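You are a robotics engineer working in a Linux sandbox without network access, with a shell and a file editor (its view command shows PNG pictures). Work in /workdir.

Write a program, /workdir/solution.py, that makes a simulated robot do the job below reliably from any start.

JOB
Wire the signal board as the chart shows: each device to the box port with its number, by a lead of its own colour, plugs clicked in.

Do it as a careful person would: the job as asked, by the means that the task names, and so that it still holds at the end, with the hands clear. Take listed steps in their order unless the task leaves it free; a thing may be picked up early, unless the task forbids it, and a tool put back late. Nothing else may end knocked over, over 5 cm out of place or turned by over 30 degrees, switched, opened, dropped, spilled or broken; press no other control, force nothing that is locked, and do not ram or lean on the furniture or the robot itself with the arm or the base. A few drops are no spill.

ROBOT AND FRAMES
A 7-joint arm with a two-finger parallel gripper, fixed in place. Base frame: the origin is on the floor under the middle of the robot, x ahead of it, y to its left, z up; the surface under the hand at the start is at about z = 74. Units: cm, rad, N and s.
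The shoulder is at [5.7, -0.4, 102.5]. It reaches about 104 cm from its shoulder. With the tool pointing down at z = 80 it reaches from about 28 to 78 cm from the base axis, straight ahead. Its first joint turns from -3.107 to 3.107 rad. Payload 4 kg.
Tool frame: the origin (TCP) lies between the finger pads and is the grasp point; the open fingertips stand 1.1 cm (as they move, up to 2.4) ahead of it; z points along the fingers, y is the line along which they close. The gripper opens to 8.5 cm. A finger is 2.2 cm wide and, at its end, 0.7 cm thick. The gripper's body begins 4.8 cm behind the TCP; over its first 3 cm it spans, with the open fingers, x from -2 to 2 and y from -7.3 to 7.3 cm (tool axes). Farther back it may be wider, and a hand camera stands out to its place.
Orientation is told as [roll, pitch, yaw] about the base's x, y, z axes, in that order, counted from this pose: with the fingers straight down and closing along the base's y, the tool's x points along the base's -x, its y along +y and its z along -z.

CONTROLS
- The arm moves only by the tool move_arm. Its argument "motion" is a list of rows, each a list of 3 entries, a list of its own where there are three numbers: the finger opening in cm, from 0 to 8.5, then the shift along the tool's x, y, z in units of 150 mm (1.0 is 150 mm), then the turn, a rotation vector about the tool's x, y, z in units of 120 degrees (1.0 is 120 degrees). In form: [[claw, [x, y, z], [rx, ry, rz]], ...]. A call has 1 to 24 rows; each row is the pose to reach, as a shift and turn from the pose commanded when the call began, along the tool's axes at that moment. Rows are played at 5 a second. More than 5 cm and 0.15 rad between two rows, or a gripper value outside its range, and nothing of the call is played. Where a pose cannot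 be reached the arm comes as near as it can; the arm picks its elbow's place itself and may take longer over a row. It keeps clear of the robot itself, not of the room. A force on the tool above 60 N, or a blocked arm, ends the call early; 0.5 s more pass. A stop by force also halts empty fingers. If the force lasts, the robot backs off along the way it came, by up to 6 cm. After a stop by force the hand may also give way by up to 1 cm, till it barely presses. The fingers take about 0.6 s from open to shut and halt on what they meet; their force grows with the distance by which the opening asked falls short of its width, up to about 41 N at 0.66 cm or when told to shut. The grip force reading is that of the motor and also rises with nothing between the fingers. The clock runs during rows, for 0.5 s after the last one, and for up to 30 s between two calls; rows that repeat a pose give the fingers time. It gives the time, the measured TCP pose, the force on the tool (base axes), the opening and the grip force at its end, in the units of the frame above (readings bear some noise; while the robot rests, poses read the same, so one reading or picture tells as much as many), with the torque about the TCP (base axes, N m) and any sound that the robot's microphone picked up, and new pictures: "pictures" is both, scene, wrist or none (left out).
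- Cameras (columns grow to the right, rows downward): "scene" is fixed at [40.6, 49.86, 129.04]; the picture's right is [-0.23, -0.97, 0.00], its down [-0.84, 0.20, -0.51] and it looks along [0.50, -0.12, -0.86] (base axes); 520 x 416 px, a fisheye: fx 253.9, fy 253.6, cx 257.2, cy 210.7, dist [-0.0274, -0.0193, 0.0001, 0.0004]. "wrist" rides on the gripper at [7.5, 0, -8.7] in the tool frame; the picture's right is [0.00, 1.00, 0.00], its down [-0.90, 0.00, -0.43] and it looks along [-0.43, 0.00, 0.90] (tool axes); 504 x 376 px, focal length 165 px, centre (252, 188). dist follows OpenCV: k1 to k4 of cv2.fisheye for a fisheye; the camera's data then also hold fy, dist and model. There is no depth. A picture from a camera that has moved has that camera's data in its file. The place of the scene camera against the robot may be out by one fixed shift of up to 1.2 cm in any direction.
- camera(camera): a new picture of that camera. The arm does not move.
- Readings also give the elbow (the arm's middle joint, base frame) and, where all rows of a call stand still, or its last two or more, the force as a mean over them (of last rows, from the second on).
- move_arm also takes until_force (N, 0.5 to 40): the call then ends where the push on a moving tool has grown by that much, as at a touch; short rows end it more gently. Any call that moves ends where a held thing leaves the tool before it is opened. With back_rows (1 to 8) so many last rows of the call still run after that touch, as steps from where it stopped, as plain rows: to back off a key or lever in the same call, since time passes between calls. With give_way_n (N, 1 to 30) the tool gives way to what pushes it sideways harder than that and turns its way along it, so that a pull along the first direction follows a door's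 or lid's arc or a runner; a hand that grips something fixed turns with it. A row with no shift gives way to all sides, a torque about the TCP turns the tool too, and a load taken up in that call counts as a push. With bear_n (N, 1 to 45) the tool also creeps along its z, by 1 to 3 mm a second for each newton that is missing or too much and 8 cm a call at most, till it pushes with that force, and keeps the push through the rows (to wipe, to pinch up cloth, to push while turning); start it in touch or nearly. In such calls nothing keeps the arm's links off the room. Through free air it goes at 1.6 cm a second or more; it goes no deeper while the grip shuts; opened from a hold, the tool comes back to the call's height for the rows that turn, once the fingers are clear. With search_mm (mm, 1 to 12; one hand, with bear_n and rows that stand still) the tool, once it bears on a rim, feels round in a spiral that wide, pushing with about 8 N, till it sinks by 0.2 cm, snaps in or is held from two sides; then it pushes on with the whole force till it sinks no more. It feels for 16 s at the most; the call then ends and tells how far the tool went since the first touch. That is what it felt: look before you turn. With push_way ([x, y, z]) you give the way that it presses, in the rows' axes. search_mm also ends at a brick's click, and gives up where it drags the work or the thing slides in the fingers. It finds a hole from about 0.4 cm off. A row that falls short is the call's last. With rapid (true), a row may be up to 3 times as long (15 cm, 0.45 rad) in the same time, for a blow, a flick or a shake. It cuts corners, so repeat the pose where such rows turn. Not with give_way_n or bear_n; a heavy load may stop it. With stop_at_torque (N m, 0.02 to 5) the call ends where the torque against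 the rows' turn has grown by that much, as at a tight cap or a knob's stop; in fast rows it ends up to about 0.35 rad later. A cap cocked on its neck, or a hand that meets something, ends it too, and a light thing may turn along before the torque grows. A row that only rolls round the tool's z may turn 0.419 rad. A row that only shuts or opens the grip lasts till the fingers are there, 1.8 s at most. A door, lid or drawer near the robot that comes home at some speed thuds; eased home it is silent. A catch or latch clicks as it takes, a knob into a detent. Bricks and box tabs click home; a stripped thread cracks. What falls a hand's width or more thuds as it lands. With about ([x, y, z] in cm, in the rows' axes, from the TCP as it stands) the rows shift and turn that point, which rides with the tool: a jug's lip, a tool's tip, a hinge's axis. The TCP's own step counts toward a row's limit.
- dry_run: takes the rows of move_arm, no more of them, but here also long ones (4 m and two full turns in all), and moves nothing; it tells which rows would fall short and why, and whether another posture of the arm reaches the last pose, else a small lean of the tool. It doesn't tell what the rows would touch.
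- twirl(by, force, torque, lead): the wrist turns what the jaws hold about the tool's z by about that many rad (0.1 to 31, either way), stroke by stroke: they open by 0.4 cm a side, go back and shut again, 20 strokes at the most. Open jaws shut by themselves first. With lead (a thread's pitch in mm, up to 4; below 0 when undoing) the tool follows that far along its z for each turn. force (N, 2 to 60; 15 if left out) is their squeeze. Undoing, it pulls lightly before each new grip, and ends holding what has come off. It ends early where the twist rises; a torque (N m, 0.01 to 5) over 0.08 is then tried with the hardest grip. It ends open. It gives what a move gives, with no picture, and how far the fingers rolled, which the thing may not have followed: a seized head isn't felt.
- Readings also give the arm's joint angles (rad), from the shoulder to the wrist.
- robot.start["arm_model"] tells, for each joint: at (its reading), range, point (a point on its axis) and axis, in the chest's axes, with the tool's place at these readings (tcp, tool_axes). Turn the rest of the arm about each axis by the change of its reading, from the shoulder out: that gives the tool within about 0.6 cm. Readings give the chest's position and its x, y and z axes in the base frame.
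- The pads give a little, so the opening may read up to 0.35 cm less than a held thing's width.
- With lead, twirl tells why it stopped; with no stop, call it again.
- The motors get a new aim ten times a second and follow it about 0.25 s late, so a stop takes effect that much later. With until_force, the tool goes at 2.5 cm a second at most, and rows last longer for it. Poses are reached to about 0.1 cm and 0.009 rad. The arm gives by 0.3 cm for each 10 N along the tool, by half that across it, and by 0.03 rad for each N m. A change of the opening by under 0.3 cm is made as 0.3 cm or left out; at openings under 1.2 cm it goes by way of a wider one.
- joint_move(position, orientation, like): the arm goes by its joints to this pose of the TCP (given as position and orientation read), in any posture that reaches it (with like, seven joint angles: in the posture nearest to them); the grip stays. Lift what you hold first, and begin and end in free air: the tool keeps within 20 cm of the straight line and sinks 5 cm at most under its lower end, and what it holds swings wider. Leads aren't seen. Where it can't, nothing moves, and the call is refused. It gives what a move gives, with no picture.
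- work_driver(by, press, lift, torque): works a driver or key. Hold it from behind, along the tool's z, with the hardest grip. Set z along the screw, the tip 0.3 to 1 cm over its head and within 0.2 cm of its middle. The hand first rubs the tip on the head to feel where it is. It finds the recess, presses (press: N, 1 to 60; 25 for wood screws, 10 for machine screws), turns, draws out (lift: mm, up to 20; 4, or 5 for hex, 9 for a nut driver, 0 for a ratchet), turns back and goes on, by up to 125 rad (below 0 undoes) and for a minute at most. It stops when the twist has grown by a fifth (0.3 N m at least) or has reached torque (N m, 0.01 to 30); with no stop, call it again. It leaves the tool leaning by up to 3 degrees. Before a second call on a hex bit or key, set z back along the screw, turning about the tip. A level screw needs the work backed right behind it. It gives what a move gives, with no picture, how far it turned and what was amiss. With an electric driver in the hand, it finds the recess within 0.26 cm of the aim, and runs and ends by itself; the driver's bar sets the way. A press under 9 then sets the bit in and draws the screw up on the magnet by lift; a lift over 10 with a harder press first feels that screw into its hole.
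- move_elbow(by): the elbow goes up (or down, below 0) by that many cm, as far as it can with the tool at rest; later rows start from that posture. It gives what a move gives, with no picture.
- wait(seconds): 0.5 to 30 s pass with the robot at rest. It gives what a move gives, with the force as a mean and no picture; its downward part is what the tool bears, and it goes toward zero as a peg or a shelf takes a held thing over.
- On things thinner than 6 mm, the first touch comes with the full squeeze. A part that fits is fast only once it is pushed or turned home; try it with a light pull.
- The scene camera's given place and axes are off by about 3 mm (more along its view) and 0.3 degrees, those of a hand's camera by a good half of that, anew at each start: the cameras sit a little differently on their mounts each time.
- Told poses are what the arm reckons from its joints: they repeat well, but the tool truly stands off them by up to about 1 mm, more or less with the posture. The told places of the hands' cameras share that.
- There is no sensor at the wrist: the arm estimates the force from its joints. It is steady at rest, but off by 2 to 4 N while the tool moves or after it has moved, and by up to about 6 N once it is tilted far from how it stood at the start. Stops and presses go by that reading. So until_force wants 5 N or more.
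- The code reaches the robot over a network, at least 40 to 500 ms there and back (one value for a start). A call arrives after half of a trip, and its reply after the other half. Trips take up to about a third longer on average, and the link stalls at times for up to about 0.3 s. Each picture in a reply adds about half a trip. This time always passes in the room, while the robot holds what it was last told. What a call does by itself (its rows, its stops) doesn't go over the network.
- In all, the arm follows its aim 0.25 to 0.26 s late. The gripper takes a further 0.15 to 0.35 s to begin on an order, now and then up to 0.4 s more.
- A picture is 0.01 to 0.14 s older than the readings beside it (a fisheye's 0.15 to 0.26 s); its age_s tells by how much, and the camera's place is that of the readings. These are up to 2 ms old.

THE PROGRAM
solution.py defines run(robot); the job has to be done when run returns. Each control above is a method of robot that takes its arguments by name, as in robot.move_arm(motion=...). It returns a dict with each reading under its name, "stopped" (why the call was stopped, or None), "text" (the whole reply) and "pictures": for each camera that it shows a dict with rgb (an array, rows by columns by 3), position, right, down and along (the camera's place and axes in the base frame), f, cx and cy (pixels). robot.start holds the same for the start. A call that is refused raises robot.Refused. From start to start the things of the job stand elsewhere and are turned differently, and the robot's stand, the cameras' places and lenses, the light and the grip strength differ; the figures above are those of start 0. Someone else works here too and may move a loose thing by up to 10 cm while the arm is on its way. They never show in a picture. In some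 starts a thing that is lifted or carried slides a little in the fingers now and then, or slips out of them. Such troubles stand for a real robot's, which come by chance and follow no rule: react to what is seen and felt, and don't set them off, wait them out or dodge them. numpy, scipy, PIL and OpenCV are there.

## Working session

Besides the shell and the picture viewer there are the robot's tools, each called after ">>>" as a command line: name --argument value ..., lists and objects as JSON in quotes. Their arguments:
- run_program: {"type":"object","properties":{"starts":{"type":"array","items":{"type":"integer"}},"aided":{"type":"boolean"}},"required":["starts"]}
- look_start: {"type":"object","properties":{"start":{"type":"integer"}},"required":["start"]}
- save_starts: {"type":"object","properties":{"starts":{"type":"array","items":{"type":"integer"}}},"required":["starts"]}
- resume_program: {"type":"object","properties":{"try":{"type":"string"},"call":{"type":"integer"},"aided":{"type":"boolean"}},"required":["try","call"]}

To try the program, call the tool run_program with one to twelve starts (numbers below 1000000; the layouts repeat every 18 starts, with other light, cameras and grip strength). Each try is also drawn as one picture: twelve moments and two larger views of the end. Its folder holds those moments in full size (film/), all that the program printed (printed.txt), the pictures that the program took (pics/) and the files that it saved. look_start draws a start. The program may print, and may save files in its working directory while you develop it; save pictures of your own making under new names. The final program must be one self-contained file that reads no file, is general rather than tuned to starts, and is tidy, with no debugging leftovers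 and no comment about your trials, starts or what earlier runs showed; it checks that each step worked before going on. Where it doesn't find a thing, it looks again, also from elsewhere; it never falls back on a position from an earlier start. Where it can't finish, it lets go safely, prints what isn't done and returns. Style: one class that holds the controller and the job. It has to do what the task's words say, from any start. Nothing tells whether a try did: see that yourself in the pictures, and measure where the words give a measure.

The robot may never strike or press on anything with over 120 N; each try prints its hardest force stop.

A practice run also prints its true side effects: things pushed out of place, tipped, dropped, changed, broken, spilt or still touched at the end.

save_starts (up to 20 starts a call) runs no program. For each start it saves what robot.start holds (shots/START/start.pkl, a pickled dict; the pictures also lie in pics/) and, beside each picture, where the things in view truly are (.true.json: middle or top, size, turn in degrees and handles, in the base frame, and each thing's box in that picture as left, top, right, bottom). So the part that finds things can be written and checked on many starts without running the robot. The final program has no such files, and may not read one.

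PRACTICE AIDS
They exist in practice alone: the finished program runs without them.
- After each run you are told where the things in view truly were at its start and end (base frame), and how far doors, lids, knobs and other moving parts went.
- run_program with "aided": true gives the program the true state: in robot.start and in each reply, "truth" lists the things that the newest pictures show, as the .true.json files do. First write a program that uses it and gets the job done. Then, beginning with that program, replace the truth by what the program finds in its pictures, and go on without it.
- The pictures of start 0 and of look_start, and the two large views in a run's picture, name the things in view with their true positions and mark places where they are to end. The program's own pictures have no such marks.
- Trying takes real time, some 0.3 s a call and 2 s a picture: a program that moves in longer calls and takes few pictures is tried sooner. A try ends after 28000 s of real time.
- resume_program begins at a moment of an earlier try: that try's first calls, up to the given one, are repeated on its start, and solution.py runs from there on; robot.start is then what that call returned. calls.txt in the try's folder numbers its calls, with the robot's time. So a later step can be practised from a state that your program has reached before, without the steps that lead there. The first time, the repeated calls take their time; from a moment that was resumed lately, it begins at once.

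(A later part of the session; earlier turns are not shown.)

```bash
cd /workdir; cat src/50_plugs* src/60_grasp*
```

```text
    # ----------------------------------------------------------------- plugs

    def tint(self, shot, colour):
        """How surely each pixel has this colour of lead, or is as "dark" as a pin, from 0 to 1."""
        if colour not in shot.tints:
            red, green, blue = np.moveaxis(shot.rgb / self.white, -1, 0)
            top = np.maximum(np.maximum(red, green), blue)
            light = np.percentile(top[shot.free > 0], 80)
            if colour == "dark":
                shot.tints[colour] = ramp(top / light, 0.75, 0.25).astype(np.float32)
            else:
                excess = {"yellow": np.minimum(red - blue, 1.3 * (green - blue)) - 1.5 * np.maximum(green - red, 0),
                          "blue": np.minimum(blue - red, 1.7 * (blue - green)),
                          "red": np.minimum(red - blue, 1.3 * (red - green) - 0.6 * np.maximum(green - blue, 0))}[colour]
                shot.tints[colour] = ramp(excess / (top + 0.1 * light), 0.12, 0.5).astype(np.float32)
        return shot.tints[colour]

    def from_above(self, shot, image, middle, reach, scale, height):
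        """The image laid on a level square at that height, and the places of its cells."""
        steps = np.arange(-reach * scale, reach * scale + 1) / scale
        x, y = np.meshgrid(steps + middle[0], steps + middle[1], indexing="ij")
        points = np.stack([x, y, 0 * x + height], -1)
        return sample(image, self.project(shot, points)), points

    def plug_score(self, shot, colour, centres, ways):
        """How much each pose looks like a plug in the picture: about 1 for a clear one."""
        sight = unit(centres - self.eye(shot)[0])
        side = unit(np.cross(ways, sight))
        frame = np.stack([ways, side, np.cross(ways, side)], -2)

        def mean(name, spots):
            pixels = self.project(shot, centres[..., None, :] + np.array(spots) @ frame)
            return (sample(self.tint(shot, name), pixels) * sample(shot.free, pixels)).mean(-1)

        barrel = mean(colour, [(s, k, np.sqrt(0.64 - k * k)) for s in (-0.85, 0, 0.85) for k in (-0.55, 0, 0.55)])
        beside = mean(colour, [(s, k, 0) for s in (-0.8, 0, 0.8) for k in (-1.2, 1.2)] + [(-2.2, -0.9, 0), (-2.2, 0.9, 0)])
        nut = mean(colour, [(1.75, -0.3, 0.7), (1.75, 0.3, 0.7), (2.7, 0, 0.3)])
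        boot = mean(colour, [(-1.8, 0, 0.3), (-2.3, 0, 0.2)])
        pin = mean("dark", [(2.6, 0, 0.3), (2.9, 0, 0.2)])
        around = mean("dark", [(2.9, -1.0, 0), (2.9, 1.0, 0)])
        return barrel * (0.45 + 0.15 * boot + 0.4 * pin) - 0.4 * beside - 0.4 * nut - 0.1 * around

    def spot_plugs(self, shot, colours=COLOURS, height=None):
        """The plugs in one picture, taken to lie level at this height."""
        scale, found = 5, []
        height = self.table + PLUG_RADIUS if height is None else height
        eye = self.eye(shot)[0]
        middle = eye + shot.tool[:, 2] * (eye[2] - height) / max(-shot.tool[2, 2], 0.5)
        ways = level(np.radians(np.arange(0, 360, 10)))
        shifts = np.array([(x, y, 0) for x in np.arange(-0.8, 0.81, 0.2) for y in np.arange(-0.8, 0.81, 0.2)])
        for colour in colours:
            view, points = self.from_above(shot, self.tint(shot, colour) * shot.free, middle, 36, scale, height)
            depth = cv2.distanceTransform((view > 0.45).astype(np.uint8), cv2.DIST_L2, 5) / scale
            depth[(depth > 1.9) | (length(points - eye) > 2.0 * (eye[2] - height)) | self.hidden(points, eye)] = 0
            for _ in range(24):
                cell = np.unravel_index(np.argmax(depth), depth.shape)
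                if depth[cell] < 0.55:
                    break
                depth[length(points - points[cell]) < 1.5] = 0
                centres, tried = np.broadcast_arrays(points[cell] + shifts[:, None], ways)
                score = self.plug_score(shot, colour, centres, tried)
                best = np.unravel_index(np.argmax(score), score.shape)
                if score[best] > 0.55:
                    found.append(Record(colour=colour, centre=centres[best], way=tried[best], score=score[best]))
        return self.distinct(found)

    def hidden(self, points, eye):
        """Which points the devices or the chart cover, seen from the eye."""
        covered = np.zeros(points.shape[:-1], bool)
        start, ends = self.to_board(eye), self.to_board(points)
        for height in (0.0, -1.0, -2.0, -3.0):
            crossing = start + (ends - start) * ((height - start[2]) / (ends[..., 2:] - start[2]))
            covered |= ((np.abs(crossing[..., 1]) < PITCH * SLOTS / 2) & (crossing[..., 0] < DEVICE_SPAN[1])
                        & (crossing[..., 0] > DEVICE_SPAN[0] - (1.0 if height < 0 else 0)) & (ends[..., 2] < height))
        if self.chart is not None:
            start, ends = ((p - self.chart.origin) @ self.chart.axes for p in (eye, points))
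            crossing = start + (ends - start) * (start[0] / (start[0] - ends[..., :1] - 1e-6))
            covered |= (ends[..., 0] > 0) & (np.abs(crossing[..., 1]) < CHART_SIZE[0] / 2)
        return covered | (np.abs(self.to_board(points)[..., 1]) > 62)

    @staticmethod
    def distinct(plugs):
        kept = []
        for plug in sorted(plugs, key=lambda p: -p.score):
            if all(length(plug.centre - other.centre) > 1.45 for other in kept):
                kept.append(plug)
        return kept

    def outline_distance(self, shot, pixels, centre, way, part):
        """Signed distance, in pixels, from the outline of one part of a plug."""
        frame = axes_from(way, np.cross(way, centre - self.eye(shot)[0]))
        circle = level(np.arange(16) * np.pi / 8) @ frame.T
        rims = self.project(shot, np.concatenate([centre + place * way + radius * circle for place, radius in part]))
        corners = rims[cv2.convexHull(rims.astype(np.float32), returnPoints=False)[:, 0]]
        normals = unit(np.roll(corners, -1, 0) - corners) @ [[0, -1], [1, 0]]
        return (pixels @ normals.T - (corners * normals).sum(1)).max(1)

    def fit_plug(self, shots, plug, stiffness, side=None):
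        """Fits a plug's outline to the pictures.

        Its pose changes along, across and above itself, then in yaw and pitch; the
        stiffness tells how firmly each of these five is held to the given pose.
        """
        side = unit(np.cross(UP, plug.way)) if side is None else side
        frame = np.array([plug.way, side, np.cross(plug.way, side)])

        def pose(change):
            return plug.centre + change[:3] @ frame, unit(frame[0] + change[3:] @ frame[1:] / TIP)

        def misfit(change, views):
            centre, way = pose(change)
            errors = [change * stiffness]
            for shot, pixels, tint, dark, weight in views:
                barrel, boot, nut, pin = (ramp(self.outline_distance(shot, pixels, centre, way, part), 1.2, -1.2)
                                          for part in (BARREL, BOOT, NUT, PIN))
                facing = np.dot(way, self.eye(shot)[0] - centre) > 0
                body = np.maximum(barrel, boot) * (1 - nut * facing)
                errors += [weight[0] * (body - tint), weight[1] * (1 - nut) * (pin - dark)]
            return np.concatenate(errors)

        change = np.zeros(5)
        for margin in (0.7, 0.35):
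            centre, way = pose(change)
            views = []
            for shot in shots:
                size = shot.f / np.dot(centre - self.eye(shot)[0], self.eye(shot)[1][:, 2])
                steps = np.arange(-int(5 * size), 5 * size, max(1, int(size / 7)))
                pixels = np.round(self.project(shot, centre)) + np.stack(np.meshgrid(steps, steps), -1).reshape(-1, 2)
                gap = [self.outline_distance(shot, pixels, centre, way, part) / size for part in (BARREL, NUT, PIN)]
                weight = np.array([gap[0] < margin, (gap[2] < margin) & (gap[1] > 0.1) & (gap[0] > 0.1)])
                weight = weight * sample(shot.free, pixels) * (steps[1] - steps[0]) * 7 / size
                used = weight.any(0)
                if used.any():
                    views.append((shot, pixels[used], *(sample(self.tint(shot, name), pixels[used])
                                                        for name in (plug.colour, "dark")), weight[:, used]))
            change = least_squares(misfit, change, args=(views,), loss="soft_l1", f_scale=0.5, max_nfev=12, xtol=1e-3).x
        centre, way = pose(change)
        score = min(self.plug_score(shot, plug.colour, centre, way) for shot in shots)
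        return Record(colour=plug.colour, centre=centre, way=way, score=score, change=change)

    def measure(self, shots, colour, around, reach):
        """The plugs of this colour near a point, in any attitude, from two pictures."""
        def best_of(centres, ways):
            centres, ways = np.broadcast_arrays(centres[:, None], ways)
            score = sum(self.plug_score(shot, colour, centres, ways) for shot in shots) / len(shots)
            score[centres[..., 2] + TIP * ways[..., 2] < self.table] = 0
            best = np.unravel_index(np.argmax(score), score.shape)
            return Record(colour=colour, centre=centres[best], way=ways[best], score=score[best])

        def directions(headings, pitches):
            headings, pitches = grid(headings, pitches)
            return np.cos(pitches)[:, None] * level(headings) + np.sin(pitches)[:, None] * UP

        eye, height = self.eye(shots[0])[0], self.table + PLUG_RADIUS
        view, points = self.from_above(shots[0], self.tint(shots[0], colour) * shots[0].free, around, int(reach) + 4, 5, height)
        depth = cv2.distanceTransform((view > 0.45).astype(np.uint8), cv2.DIST_L2, 5) / 5
        solid = cv2.erode(self.tint(shots[1], colour), np.ones((5, 5)))
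        shifts = np.column_stack(grid(*[[-0.6, -0.3, 0, 0.3, 0.6]] * 2, [-0.3, 0, 0.3]))
        found = []
        for _ in range(40):
            cell = np.unravel_index(np.argmax(depth), depth.shape)
            if depth[cell] < 0.55:
                break
            depth[length(points - points[cell]) < 1.0] = 0
            centres = points[cell] + np.outer(np.arange(0, 9, 0.35), (eye - points[cell]) / (eye[2] - height))
            centres = centres[(sample(solid, self.project(shots[1], centres)) > 0.5) & (self.fixture_gap(centres) > 0.3)
                              & (length((centres - around)[:, :2]) < reach + 1)]
            if len(centres):
                plug = best_of(centres, directions(np.radians(np.arange(0, 360, 15)), np.radians(np.arange(-75, 31, 15))))
                if plug.score > 0.35:
                    near = np.array([-0.15, 0, 0.15])
                    found.append(best_of(plug.centre + shifts, directions(heading_of(plug.way) + near, np.arcsin(plug.way[2]) + near)))
        plugs = [self.fit_plug(shots, plug, 1.0) for plug in self.distinct(found)[:5] if plug.score > 0.55]
        for k, plug in enumerate(plugs):
            if plug.centre[2] < height + 0.15 and abs(plug.way[2]) < 0.1:
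                flat = Record(colour=colour, centre=np.append(plug.centre[:2], height), way=level(heading_of(plug.way)))
                plugs[k] = self.fit_plug(shots, flat, np.array([1, 1, 1000, 1, 1000]))
        return self.distinct([plug for plug in plugs if plug.score > 0.7 and self.fixture_gap(plug.centre) > 0.3])

    def in_clear_view(self, shot, points):
        eye = self.eye(shot)[0]
        pixels = self.project(shot, points)
        inside = (np.abs(pixels - shot.centre) < shot.centre - 12).all(-1) & (sample(shot.free, pixels - [0, -10]) > 0.9)
        return inside & (length(points - eye) < 1.7 * (eye[2] - self.table)) & ~self.hidden(points, eye)

    def take_stock(self, shot):
        """Brings the list of loose plugs and the map of what lies on the table up to date."""
        found = [plug for plug in self.spot_plugs(shot) if plug.score > 0.65]
        unseen = [plug for plug in self.loose if not self.in_clear_view(shot, plug.centre)]
        self.loose = self.distinct(found + unseen)
        coloured = cv2.dilate(np.max([self.tint(shot, colour) for colour in COLOURS], 0), np.ones((3, 3)))
        seen = self.in_clear_view(shot, self.ground)
        self.clutter[seen] = sample(coloured, self.project(shot, self.ground[seen])) > 0.5
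        return found

    def room_at(self, points):
        """Distance on the table to the nearest lead seen there."""
        room = cv2.distanceTransform((~self.clutter).astype(np.uint8), cv2.DIST_L2, 5) * 0.4
        return sample(room, (points - self.ground[0, 0]) @ self.board.axes[:, 1::-1] / 0.4)

    # -------------------------------------------------------------- grasping

    @staticmethod
    def grasp_poses(centres, ways, leans, flips, skews, rolls, bites):
        """Tool poses that pinch a plug's barrel with a corner of the pads.

        The fingers lean towards the camera's side, which is that of the plug's tip
        or, flipped, of its tail; they may be skewed and rolled against the plug,
        and they reach past its axis by the bite.
        """
        pitch = np.arcsin(np.clip(ways[..., 2], -1, 1)) * (1 - 2 * flips)
        heading = heading_of(ways) + np.pi * flips + skews
        axes = (attitude(np.stack([heading, pitch, rolls], -1)) @ DOWN_AXES
                @ attitude(np.stack([0 * leans, leans, 0 * leans], -1)))
        slope = np.maximum(np.abs(np.sin(leans)), 1e-6)
        inward = np.minimum(bites / slope / 2, FINGER_HALF_WIDTH)
        spot = np.stack([np.sign(leans) * (inward - FINGER_HALF_WIDTH), 0 * leans,
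                         FINGER_END - (bites - inward * slope) / np.cos(leans)], -1)
        return centres - (axes @ spot[..., None])[..., 0], axes

    def pose_cost(self, positions, axes, opening, margin=0.0, floor=0.1, shyness=2.5):
        """Cost of hand poses by reach and clearance; inf where one is not possible."""
        points, radii = self.hand_at(positions, axes, opening, with_plug=False)
        gap = self.fixture_gap(points) - radii - margin
        low = points[..., 2] - radii - self.table - 1.5 * margin
        cost = np.full(len(positions), np.inf)
        free = (gap[:, :PADS].min(1) > 0.1) & (gap[:, PADS:].min(1) > 0.4) & (low.min(1) > floor)
        if free.any():
            joints, awkward = self.postures(positions[free], axes[free])
            cost[free] = (awkward + np.where(self.arm_gap(joints) > 1, 0, np.inf) + ramp(gap[free].min(1), 1.2, 0)
                          + shyness * self.tangle(points[free], radii).max(1))
        return cost

    @staticmethod
    def way_back(axes, way):
        """The direction in which fingers with these axes leave a plug without sweeping along it."""
        fingers = axes[..., 2]
        return unit(0.8 * unit((fingers @ way)[..., None] * way - fingers) - fingers + 0.5 * UP)

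    def plan_grasp(self, plug, styles, by_pin=False):
        """The best grasp of a plug in one of these styles; all but the rough ones are fit for plugging."""
        raised = plug.centre[2] > self.table + PLUG_RADIUS + 0.2
        for_plugging = styles is not ROUGH
        places, openings = [0, 1.3], (READY, READY - 0.6)
        if for_plugging:
            places = [GRIP_PLACE, GRIP_PLACE + 0.4]
            skews, rolls, bites = ([0, -10, 10], range(-180, 180, 15), [BITE, 0.9]) if raised else ([0, -8, 8], [0], [BITE])
        elif by_pin:
            places, openings, skews, rolls, bites = [2.8, 3.05, 3.35], (1.3,), [0], [0], [BITE]
        elif raised:
            skews, rolls, bites = [0], range(-180, 180, 20), [0.4, 0.9]
        else:
            skews, rolls, bites = [0, -12, 12, -24, 24, -34, 34], [0, -9, 9], [BITE, 0.35]
        style, places, skews, rolls, bites = grid(range(len(styles)), places, np.radians(skews), np.radians(rolls), bites)
        leans, flips, wish = np.array(styles)[style].T
        wish = (wish + (places - places[0]) / np.ptp(places) + (8 if for_plugging else 4) * np.abs(skews)
                + 2.5 * np.abs(rolls) * length(plug.way[:2]) + 2 * (bites.max() - bites) + 2 * by_pin)
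        positions, axes = self.grasp_poses(plug.centre + np.outer(places, plug.way), plug.way, np.radians(leans),
                                           flips, skews, rolls, bites)
        cost = np.array([wish + openings[0] - opening + self.pose_cost(positions, axes, opening)
                         + self.crowding(plug, positions, axes, opening + 2.0 * np.abs(skews), by_pin) for opening in openings])
        starts = positions + 5 * self.way_back(axes, plug.way)
        hopeful = cost.min(0) < min(cost.min() + 5, 20)
        cost[:, ~hopeful] = np.inf
        if hopeful.any():
            cost[:, hopeful] += self.pose_cost(starts[hopeful], axes[hopeful], READY, shyness=1.0)
        narrow, best = np.unravel_index(np.argmin(cost), cost.shape)
        if not np.isfinite(cost[narrow, best]):
            return None
        return Record(position=positions[best], axes=axes[best], cost=cost[narrow, best], for_plugging=for_plugging,
                      flat=not raised, opening=openings[narrow] + 2.0 * abs(skews[best]),
                      width=2 * (PIN[0][1] if by_pin else PLUG_RADIUS),
                      info=np.array([leans[best], *np.degrees([skews[best], rolls[best]]), bites[best], places[best], openings[narrow], cost[narrow, best]]))

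    def any_grasp(self, plug, styles):
        """A grasp fit for plugging, unless a rough one, by the barrel or the pin, is much better or has yet to be tried."""
        missed = sum(length(plug.centre - point) < 1.5 for point in self.misses)
        best = None
        for turn_, (kind, by_pin, extra) in enumerate(((styles, False, 0.0), (ROUGH, False, 4.0), (ROUGH, True, 4.0))):
            extra += 10 * (missed > 0 and turn_ != missed % 3)
            grasp = self.plan_grasp(plug, kind, by_pin) if best is None or best.cost > extra + 1 else None
            if grasp and (best is None or grasp.cost + extra < best.cost):
                best = grasp
                best.cost += extra
        if best:
            best.cost += 1.5 * missed
        return best

    def bend_of(self, plug):
        """1 where the lead's other plug lies to the right of this one, -1 to the left, 0 if unknown."""
        right = np.cross(plug.way, UP)
        mates = [other.centre - plug.centre for other in self.loose if other.colour == plug.colour
                 and 1.5 < length(other.centre - plug.centre) < 7 and other.way @ plug.way > 0.6]
        return np.sign(min(mates, key=lambda m: abs(m @ plug.way) + abs(length(m) - 3.4)) @ right) if mates else 0

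    @staticmethod
    def plug_gap(points, plug):
        """About how far points are from a plug and the start of its cable."""
        along = (points - plug.centre) @ plug.way
        aside = length(points - plug.centre - along[..., None] * plug.way)
        return np.min([np.maximum(aside - max(near[1], far[1]), np.maximum(near[0] - along, along - far[0]))
                       for near, far in (CABLE, BOOT, BARREL, NUT, PIN)], 0)

    def crowding(self, plug, positions, axes, openings, by_pin):
        """Grows where the fingertips would come down on leads, or on plugs next to this one."""
        balls = self.hand_balls(0.0)[:PADS]
        spread = balls[:, :3] + np.sign(balls[:, 1:2]) * openings[:, None, None] * [0, 0.5, 0]
        points, radii = positions[:, None] + spread @ np.swapaxes(axes, -1, -2), balls[:, 3]
        low = ramp(points[..., 2] - radii - self.table, 1.5, 0.3) * (radii > 0)
        cost = 8 * (low * (self.room_at(points) < 0.15)).sum(1) / np.maximum(low.sum(1), 4)
        for other in [p for p in self.loose if 1.3 < length((p.centre - plug.centre)[:2]) < 8] + [plug] * by_pin:
            cost += 14 * ramp((self.plug_gap(points, other) - radii).min(1), 0.12, -0.35)
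        return cost

    def inspect(self, colour, point, side, reach, heading, base, lean=0.2):
        """The plugs of this colour within reach of a point, measured from two places."""
        shots = self.look_from([point - base * side, point + base * side], 16 + 0.5 * reach, heading, lean, 0.6)
        if shots is None:
            return []
        self.take_stock(shots[1])
        plugs = self.measure(shots, colour, point, reach)
        for plug in plugs:
            self.forget(plug)
        self.loose += plugs
        for plug in plugs:
            self.trace("measured", self.to_board(plug.centre) + [0, 0, 4], np.degrees([heading_of(plug.way), np.arcsin(plug.way[2])]), plug.score)
        return plugs

    def forget(self, plug):
        self.loose = [other for other in self.loose if length((other.centre - plug.centre)[:2]) > 1.5]

    def feel_table(self):
        """Lowers the fingertips till they are just clear of the table, and gives its height."""
        position, axes = self.aim
        self.glide(position - 0.6 * UP, step=0.08, until_force=5.5)
        points, radii = self.hand_at(self.position, self.axes, self.opening)
        height = (points[:, 2] - radii).min()
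        if height > self.table + 0.25:
            raise Trouble("the fingers met something beside the plug")
        self.glide(np.append(position[:2], self.position[2] + 0.08), axes)
        return height

    def take(self, plug, grasp):
        """Pinches a measured plug and lifts it a little."""
        if self.popped:
            raise Trouble("a plug was heard to come out")
        self.misses.append(plug.centre.copy())
        self.opening = grasp.opening
        back = self.way_back(grasp.axes, plug.way)
        if not self.travel(grasp.position + 5 * back, grasp.axes):
            raise Trouble("the plug is out of reach")
        self.glide(grasp.position + 1.2 * back, step=1.2)
        self.glide(grasp.position, step=0.3, rest=1, until_force=9)
        if length(self.position - grasp.position) > 0.3:
            raise Trouble("the fingers met something beside the plug")
        if grasp.flat and grasp.for_plugging:
            plug.centre[2] += self.feel_table() - self.table
        self.trace("closing")
        width = self.grip(0.0)
        way = self.axes.T @ plug.way
        centre = self.axes.T @ (plug.centre - self.position)
        self.trace("grip", width, self.reply["grip_force"], centre, way, grasp.info, np.degrees(angles_of(self.axes)))
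        if abs(width - grasp.width) > (0.16 if grasp.for_plugging else 0.3 * grasp.width):
            raise Trouble("the fingers did not close on the plug alone")
        self.misses.pop()
        self.forget(plug)
        self.held = Record(colour=plug.colour, centre=centre * [1, 0, 1], way=unit(way * [1, 0, 1]), width=grasp.width)
        self.glide(grasp.position + 3 * UP, step=1.0)
        self.check_hold()

    def still_holds(self):
        return abs(self.reply["grip_width"] - self.held.width) < 0.35 * self.held.width

    def check_hold(self):
        if not self.still_holds():
            raise Trouble("the plug slipped out of the fingers")

    def release(self):
        self.grip(max(self.opening, READY))
        self.held = None

    def set_down(self, centres, ways, cost, styles, bend=0):
        """Lets go of the held plug in the best of these poses from which it can be taken in the best style.

        It is brought in from the side of its mate, so that the two are drawn apart.
        """
        cost = cost + sum(3 * (length(centres - point) < 4) for point in self.misses)
        order = np.argsort(cost)[:500]
        centres, ways, zero = centres[order], ways[order], np.zeros(len(order))
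        lean, flip, _ = min(styles, key=lambda style: style[2])
        positions, axes = self.grasp_poses(centres, ways, zero + np.radians(lean), zero + flip, zero, zero, zero + BITE)
        cost = cost[order] + self.pose_cost(positions, axes, READY) + self.pose_cost(positions + 5 * UP, axes, READY)
        kept, tips = grid(np.argsort(cost)[:120], [0.0, 0.45, -0.45])
        centres, ways = centres[kept], ways[kept]
        side = np.sign(self.held.way[0])
        lean = np.pi / 2 - np.arctan2(abs(self.held.way[0]), self.held.way[2]) + np.arcsin(ways[:, 2]) - tips
        axes = attitude(np.column_stack([heading_of(ways) + np.pi * (side < 0), side * lean, 0 * lean]))
        positions = centres - axes @ self.held.centre + np.outer(0.15 + 1.8 * np.abs(tips), UP)
        starts = positions + 3.5 * UP + 6 * bend * unit(np.cross(ways, UP))
        cost = (cost[kept] + 3 * np.abs(tips) + self.pose_cost(positions, axes, READY, floor=-1.0)
                + self.pose_cost(starts, axes, READY))
        for best in np.argsort(cost)[:4]:
            if np.isfinite(cost[best]) and self.travel(starts[best], axes[best]):
                self.glide(positions[best] + 1.5 * UP, step=1.0)
                self.glide(positions[best], step=0.3, until_force=7)
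                self.release()
                self.glide(positions[best] + 2 * UP - 3 * axes[best][:, 2])
                self.trace("set down", self.to_board(centres[best]), np.degrees(heading_of(ways[best])), tips[best], cost[best])
                return centres[best]
        raise Trouble("there is no place to lay the plug")

    def lay_within_reach(self, styles, bend):
        """Lays a loose lead's plug on a free spot where it can be taken for plugging; gives that spot."""
        start, way = self.position + self.axes @ self.held.centre, self.axes @ self.held.way
        now = heading_of(way) if abs(way[2]) < 0.9 else angles_of(self.axes)[0]
        u, v, heading = grid(np.arange(self.edge + 6, 24, 3.0), np.arange(-48, 49, 3.0), np.radians(np.arange(-100, 101, 20)))
        centres, ways = self.from_board(np.column_stack([u, v, 0 * u + PLUG_RADIUS - BOARD_HEIGHT])), level(heading)
        mates = centres + 4 * bend * np.cross(ways, UP)
        room = np.min([np.minimum(self.room_at(spots), self.fixture_gap(spots))
                       for spots in [centres + s * ways for s in (-4, -1, 2, 4)] + [mates]], 0)
        wrist = centres - 27 * ways - self.arm.point[0]
        cost = (length(centres - start) / 10 + 0.7 * np.abs(wrap(heading - now)) + 6 * ramp(room, 4.0, 1.5)
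                + 8 * ramp(length(wrist[:, :2]), 62, 72) + 3 * ramp(length(centres[:, :2]), 62, 76)
                + sum(4 * ramp(self.to_board(spots)[:, 0], self.edge + 11, self.edge - 3) ** 2 * 3
                      for spots in (centres, mates - 14 * ways, mates + 2 * ways)))
        return self.set_down(centres, ways, np.where(room > 1.5, cost, np.inf), styles, bend)

    def stand_free_end(self, anchor, styles):
        """Stands the second plug on its tip in front of the board, pointing away from the first; gives its place."""
        u, aside, skew = grid(self.lane() - np.array([1.0, 2.5]), np.arange(-12, 13, 2.0), [-0.3, 0, 0.3])
        tips = self.from_board(np.column_stack([u, self.slot_v(anchor[1]) + aside, 0 * u + 0.4 - BOARD_HEIGHT]))
        ways = unit(level(heading_of(tips - self.socket_point(anchor)) + skew) - 0.37 * UP)
        cost = (np.abs(length(tips - self.position) - 9) / 5 + np.abs(skew)
                + 6 * ramp(self.room_at(tips - 1.5 * ways), 4.0, 1.0))
        return self.set_down(tips - TIP * ways, ways, cost, styles)
```

```bash
cd /workdir; cat src/70_insert* 
```

```text
    # -------------------------------------------------------------- plugging

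    def upright_poses(self, point, bearings, held=None):
        """Tool poses that hold the plug pin down with its tip at the point, the hand standing off along the bearings."""
        held = held or self.held or USUAL_HOLD
        lean = -np.arctan2(held.way[0], held.way[2])
        axes = attitude(np.column_stack([bearings + np.pi * (lean > 0), 0 * bearings + lean, 0 * bearings]))
        return point - axes @ (held.centre + TIP * held.way), axes

    def rate_bearings(self, socket, held=None):
        """The bearings from which the hand might plug into a socket, and their costs."""
        bearings = np.radians(np.arange(-175, 180, 5))
        positions, axes = self.upright_poses(self.socket_point(socket) - PIN_LENGTH * UP, bearings, held)
        cost = sum(self.pose_cost(positions - back * axes[:, :, 2], axes, READY - 0.5, shyness=0.7) for back in (0, 6))
        finished_side = self.sweep * bearings > 0
        cost += np.abs(np.abs(bearings) - np.pi / 2) + (4.0 * ~finished_side if socket[0] == "device" else 1.2 * finished_side)
        return bearings, cost + 3 * ramp(np.abs(bearings), 1.4, 0.7)

    def plan_insertion(self, socket, side=0):
        """The bearing from which the hand best reaches a socket, if need be from the given side."""
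        bearings, cost = self.rate_bearings(socket)
        best = int(np.argmin(cost + 7 * (side * bearings < 0)))
        self.trace("insertion", socket, np.degrees(bearings[best]), cost[best])
        if not np.isfinite(cost[best]):
            raise Trouble("the socket cannot be reached")
        return bearings[best]

    def styles_for(self, socket, styles):
        """These ways to pinch a plug, each made dearer by the trouble of reaching the socket in it."""
        extra = []
        for angle in np.radians([lean for lean, _, _ in styles]):
            held = Record(centre=USUAL_HOLD.centre * [np.sign(angle), 1, 1],
                          way=np.array([np.sign(angle) * np.cos(angle), 0, abs(np.sin(angle))]))
            extra.append(min(self.rate_bearings(socket, held)[1].min(), 20))
        return [(lean, flip, wish + more - min(extra)) for (lean, flip, wish), more in zip(styles, extra)]

    def hover(self, socket, bearing, height):
        positions, axes = self.upright_poses(self.socket_point(socket) + height * UP, np.array([bearing]))
        return self.station(positions[0], axes[0])

    def lane(self):
        return (self.edge + PLATE_SPAN[0]) / 2

    def carry_lead(self, socket, bearing, bend, inwards):
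        """Hoists a lead by its held plug, stands its free end in front of the board and goes to the device.

        The free end is stood this much nearer to the board than usual; gives that point.
        """
        goal = self.hover(socket, bearing, 2.0)
        side = -np.sign(bearing)
        offsets = np.arange(-4.0, 14.0)
        u = self.lane() + 2.4 + 0.9 * bend * side + inwards
        spots = np.column_stack([0 * offsets + u, self.slot_v(socket[1]) + side * offsets, 0 * offsets - BOARD_HEIGHT])
        spot = spots[np.argmin(np.abs(offsets - 9) + 20 * ramp(self.room_at(self.from_board(spots)), 5.0, 0.0)), :2]
        along = heading_of(-side * self.board.axes[:, 1])
        slant = goal[4] + np.radians(42)
        inner = PLATE_SPAN[0] - 3

        def over(u, v, height, heading, lean):
            """The station from which the free end hangs over this spot."""
            offset = 7.5 * level(heading) - 1.3 * bend * level(heading - np.pi / 2)
            return np.array([*(self.from_board([u, v, height]) + offset), heading, lean, 0.0])

        def hoist(here):
            chains, extra = [], []
            u0, v0, _ = self.to_board(here[:3] - 7.5 * level(here[3]))
            beside = u0 > inner and abs(v0) > PLATE_SPAN[2]
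            start = np.array([max(u0, inner), np.sign(v0) * max(abs(v0), 30) if beside else v0])
            gate = np.array([inner, np.sign(v0) * 28]) if beside else spot
            for pull, swing, ease in zip(*grid([0.0, 0.3, 0.6, 1.0], [0.0, 0.5], [0.0, 0.35, 0.7])):
                hoisted = over(*(start + pull * (gate - start)), 30, here[3] + swing * (along - here[3]), slant)
                chain = [(here + hoisted) / 2 + [0, 0, 2, 0, 0, 0], hoisted]
                if beside:
                    chain.append(over(*gate, 30, (hoisted[3] + along) / 2, slant))
                chains.append([here] + [self.eased(station, ease) for station in chain + [over(*spot, 29, along, slant)]])
                extra.append(20 * pull + 10 * swing + 15 * ease)
            return chains, np.array(extra)

        def land(here):
            stood = [over(*spot, height, along, goal[4] * share) for height, share in ((11, 1.0), (13, 0.7), (15, 0.3))]
            return [[here, low, goal + [0, 0, 2.5, 0, 0, 0], goal] for low in stood], np.array([0, 10, 20])

        if not self.take_route(hoist):
            raise Trouble("there is no way to the front of the board")
        self.note(self.robot.wait(seconds=3))
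        self.trace("hanging")
        if not self.take_route(land, step=1.5):
            raise Trouble("there is no way to the device")
        return self.from_board([*spot, -BOARD_HEIGHT])

    def carry_free_end(self, anchor, socket, bearing):
        """Takes the second plug over the first one to its socket."""
        goal = self.hover(socket, bearing, 2.0)
        base = self.socket_point(anchor)
        raising = np.sign(self.held.way[0])

        def plan(here):
            chains, extra = [], []
            for top, slant in zip(*grid([18.0, 15.0, 12.0], [0.7, 1.0, 0.4])):
                up = np.array([*here[:2], base[2] + 10, here[3], (here[4] + goal[4] + raising * slant) / 2, here[5] / 2])
                up[:2] += 0.2 * (base - here[:3])[:2]
                over = np.array([*(base + self.board.axes @ [-3, 0, top]), goal[3], goal[4] + raising * slant, 0])
                above = np.array([*goal[:2], base[2] + top - 3, goal[3], goal[4] + raising * 0.35, 0])
                above[:2] += (2 * level(bearing) + 0.2 * (base - goal[:3]))[:2]
                chains.append([here, up, over, above, goal + [0, 0, 3, 0, 0, 0], goal])
                extra.append(3 * (18 - top) + 5 * abs(slant - 0.7))
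            return chains, np.array(extra)

        if not self.take_route(plan, rest=2):
            raise Trouble("there is no way to the socket")

    def tip_height(self, socket):
        tip = self.position + self.axes @ (self.held.centre + TIP * self.held.way)
        return tip[2] - self.socket_point(socket)[2]

    def peck(self, socket, position, axes, clear):
        """Lowers the pin lightly at one spot; gives how high its tip then is over the board."""
        over = position + clear * UP
        lifted = np.append(self.aim[0][:2], over[2])
        self.play(self.line(lifted, axes, 1.0) + self.line(over, axes, 1.0, (lifted, axes)))
        self.glide(position + (clear - 1.3) * UP, step=0.12, until_force=6)
        return self.tip_height(socket)

    def feel_top(self, socket, position, axes):
        """The height at which the pin's tip meets the top beside the socket, where no cable lies."""
        surface = self.peck(socket, position - 1.4 * self.board.axes[:, 0], axes, 0.7)
        if surface > 0.25:
            surface = min(surface, self.peck(socket, position + 1.15 * self.board.axes[:, 0], axes, surface + 0.4))
        return surface

    def find_hole(self, socket, position, axes, surface, count):
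        """Feels for the socket with the pin at so many spots round a pose; gives the pose that fits, or None."""
        across = axes[:, 1]
        out = np.cross(across, UP)
        spots = np.column_stack(grid(np.arange(-4, 5), np.arange(-2, 3))).astype(float)
        spots[:, 0] += spots[:, 1] % 2 / 2
        spots *= [0.25, 0.21]
        tried = []
        for a, b in spots[np.argsort(np.hypot(spots[:, 0], 1.7 * spots[:, 1]), kind="stable")][:count]:
            shift = a * out + b * across
            height = self.peck(socket, position + shift, axes, surface + 0.3)
            tried.append(float(round(height - surface, 2)))
            if height < surface - 0.18:
                self.trace("PECKS", socket, round(surface, 2), tried, np.array([a, b]))
                return position + shift
        self.trace("pecks", surface, tried)
        return None

    def straighten(self, socket, offset, surface):
        """Turns the hand about the pin in the socket, as a plug that was found this far off sits askew in the fingers."""
        if length(offset) > 0.2:
            position, axes = self.aim
            pivot = self.socket_point(socket) + (surface - 0.3) * UP
            tilt = turn(np.cross(UP, -0.5 * offset) / TIP)
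            self.glide(pivot + tilt @ (position - pivot), tilt @ axes, step=0.3)

    def sweep_aside(self, position, axes, entry):
        """Lifts the plug and slides it low across the socket from the entry's side, to push cables out of its way."""
        start = position + self.board.axes @ entry
        if not np.isfinite(self.pose_cost(start[None], axes[None], READY - 0.5)[0]):
            return False
        lifted = np.append(self.position[:2], position[2] + 4)
        self.play(self.line(lifted, axes, 1.0) + self.line(start + 4 * UP, axes, 1.0, (lifted, axes)))
        self.glide(start + 0.25 * UP, step=0.4, until_force=7)
        self.glide(position + 0.45 * (position - start) + 0.25 * UP, step=0.4, until_force=8)
        return True

    def push_home(self, socket, surface):
        """Pushes the plug in, rocking it in widening circles, as it jams unless it stands straight."""
        position, axes = self.aim
        straight = position + axes @ self.held.centre
        log = []
        for radius, force in ((0, 9), (0, 17), (0, 19), (0.22, 19), (0, 19), (0.32, 20), (0, 20), (0.42, 22), (0, 24), (0.3, 26)):
            drift = (self.position + self.axes @ self.held.centre - straight) * [1, 1, 0]
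            if not log:
                drift *= 0
            sink = np.clip(0.07 * (force + self.idle - self.reply["ft_force"][2]), 0.05, 0.7)
            position = position - np.clip(0.6 * drift, -0.1, 0.1) - sink * UP
            circle = [(position + radius * level(a), axes) for a in np.linspace(0, 2.25 * np.pi, 10 * (radius > 0))]
            self.play(self.line(position, axes, 0.25) + circle + [(position, axes)])
            log.append("%.2f/%.0f" % (self.tip_height(socket) - surface, self.reply["ft_force"][2] - self.idle))
            if self.clicked or self.tip_height(socket) < surface - PIN_LENGTH - 0.7:
                break
        self.trace("PUSH", self.clicked, " ".join(log), (self.position + self.axes @ self.held.centre - self.socket_point(socket))[:2], (straight - self.socket_point(socket))[:2])
        self.glide(self.position + 0.05 * UP, axes, step=0.5)
        return self.clicked

    def insert(self, socket, bearing):
        """Plugs the held plug into a socket, lets go and backs away."""
        self.check_hold()
        self.idle = self.reply["ft_force"][2]
        self.clicked = False
        positions, axes = self.upright_poses(self.socket_point(socket), np.array([bearing]))
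        position, axes = positions[0], axes[0]
        surface = self.feel_top(socket, position, axes)
        hole = None
        for entry in (None, (2.6, 0, 0), (0, -2.6 * self.sweep, 0), (-2.6, 0, 0)):
            around = position if hole is None else hole
            if entry is None or self.sweep_aside(around + min(surface, 0.2) * UP, axes, entry):
                surface = surface if entry is None else self.feel_top(socket, around, axes) if surface > 0.25 else surface
                found = self.find_hole(socket, around, axes, surface, 21 if entry is None else 9)
                if found is not None:
                    hole = found
                    self.straighten(socket, hole - position, surface)
                    if self.push_home(socket, surface):
                        break
            self.check_hold()
        else:
            raise Trouble("the plug did not click in")
        self.seated.add(socket)
        self.grip(READY - 0.5)
        self.held = None
        self.back_away(socket, bearing)
        self.opening = READY

    def back_away(self, socket, bearing):
        """Draws the open fingers off a seated plug and out of reach of the leads.

        A lead may have looped round a knuckle.  It slides off when the hand steps
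        aside, away from the other row of sockets, so the hand does that at a port
        and wherever it feels a pull.
        """
        position, axes = self.aim
        back, out = -axes[:, 2], level(bearing)
        at_port = socket[0] == "port"
        side = axes[:, 1] * np.sign(axes[:, 1] @ self.board.axes[:, 0]) * (1 if at_port else -1)
        clear = position + 3.5 * back + 0.4 * out
        legs = np.array([7 * back + 3 * out + 3 * UP, 8 * back + 2 * UP, 3 * back + 7 * UP, 5 * back])
        for aside in (6.5, 11.0, -5.0) if at_port else (0.0, 6.5, -5.0):
            start = clear + aside * side
            possible = np.isfinite(self.pose_cost(start + np.vstack([np.zeros(3), legs]), np.array([axes] * 5), READY, margin=0.3))
            if possible[0] and possible[1:].any():
                self.play(self.line(clear, axes, 1.5) + self.line(start, axes, 1.5, (clear, axes)))
                if self.glide(start + legs[np.argmax(possible[1:])], step=0.5, until_force=7.5) or not self.reply["stopped"]:
                    return
                self.trace("SNAG", aside, np.array(self.reply["ft_force"]))
                self.glide(start, step=1.5)
        self.glide(clear + 4 * back, step=1.0)

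    def unplug(self, socket, wire):
        """Takes a plug out of its socket again, in a grasp fit for plugging."""
        self.seated.remove(socket)
        try:
            tip = self.socket_point(socket) - PIN_LENGTH * UP
            positions, axes = self.upright_poses(tip, np.array([self.plan_insertion(socket, -wire.bend)]))
            self.take(Record(colour=wire.colour, centre=tip + TIP * UP, way=-UP),
                      Record(position=positions[0], axes=axes[0], opening=READY, flat=False, for_plugging=True,
                             width=2 * PLUG_RADIUS, info=0))
        except Trouble:
            self.seated.add(socket)
            raise
        self.popped = False
```

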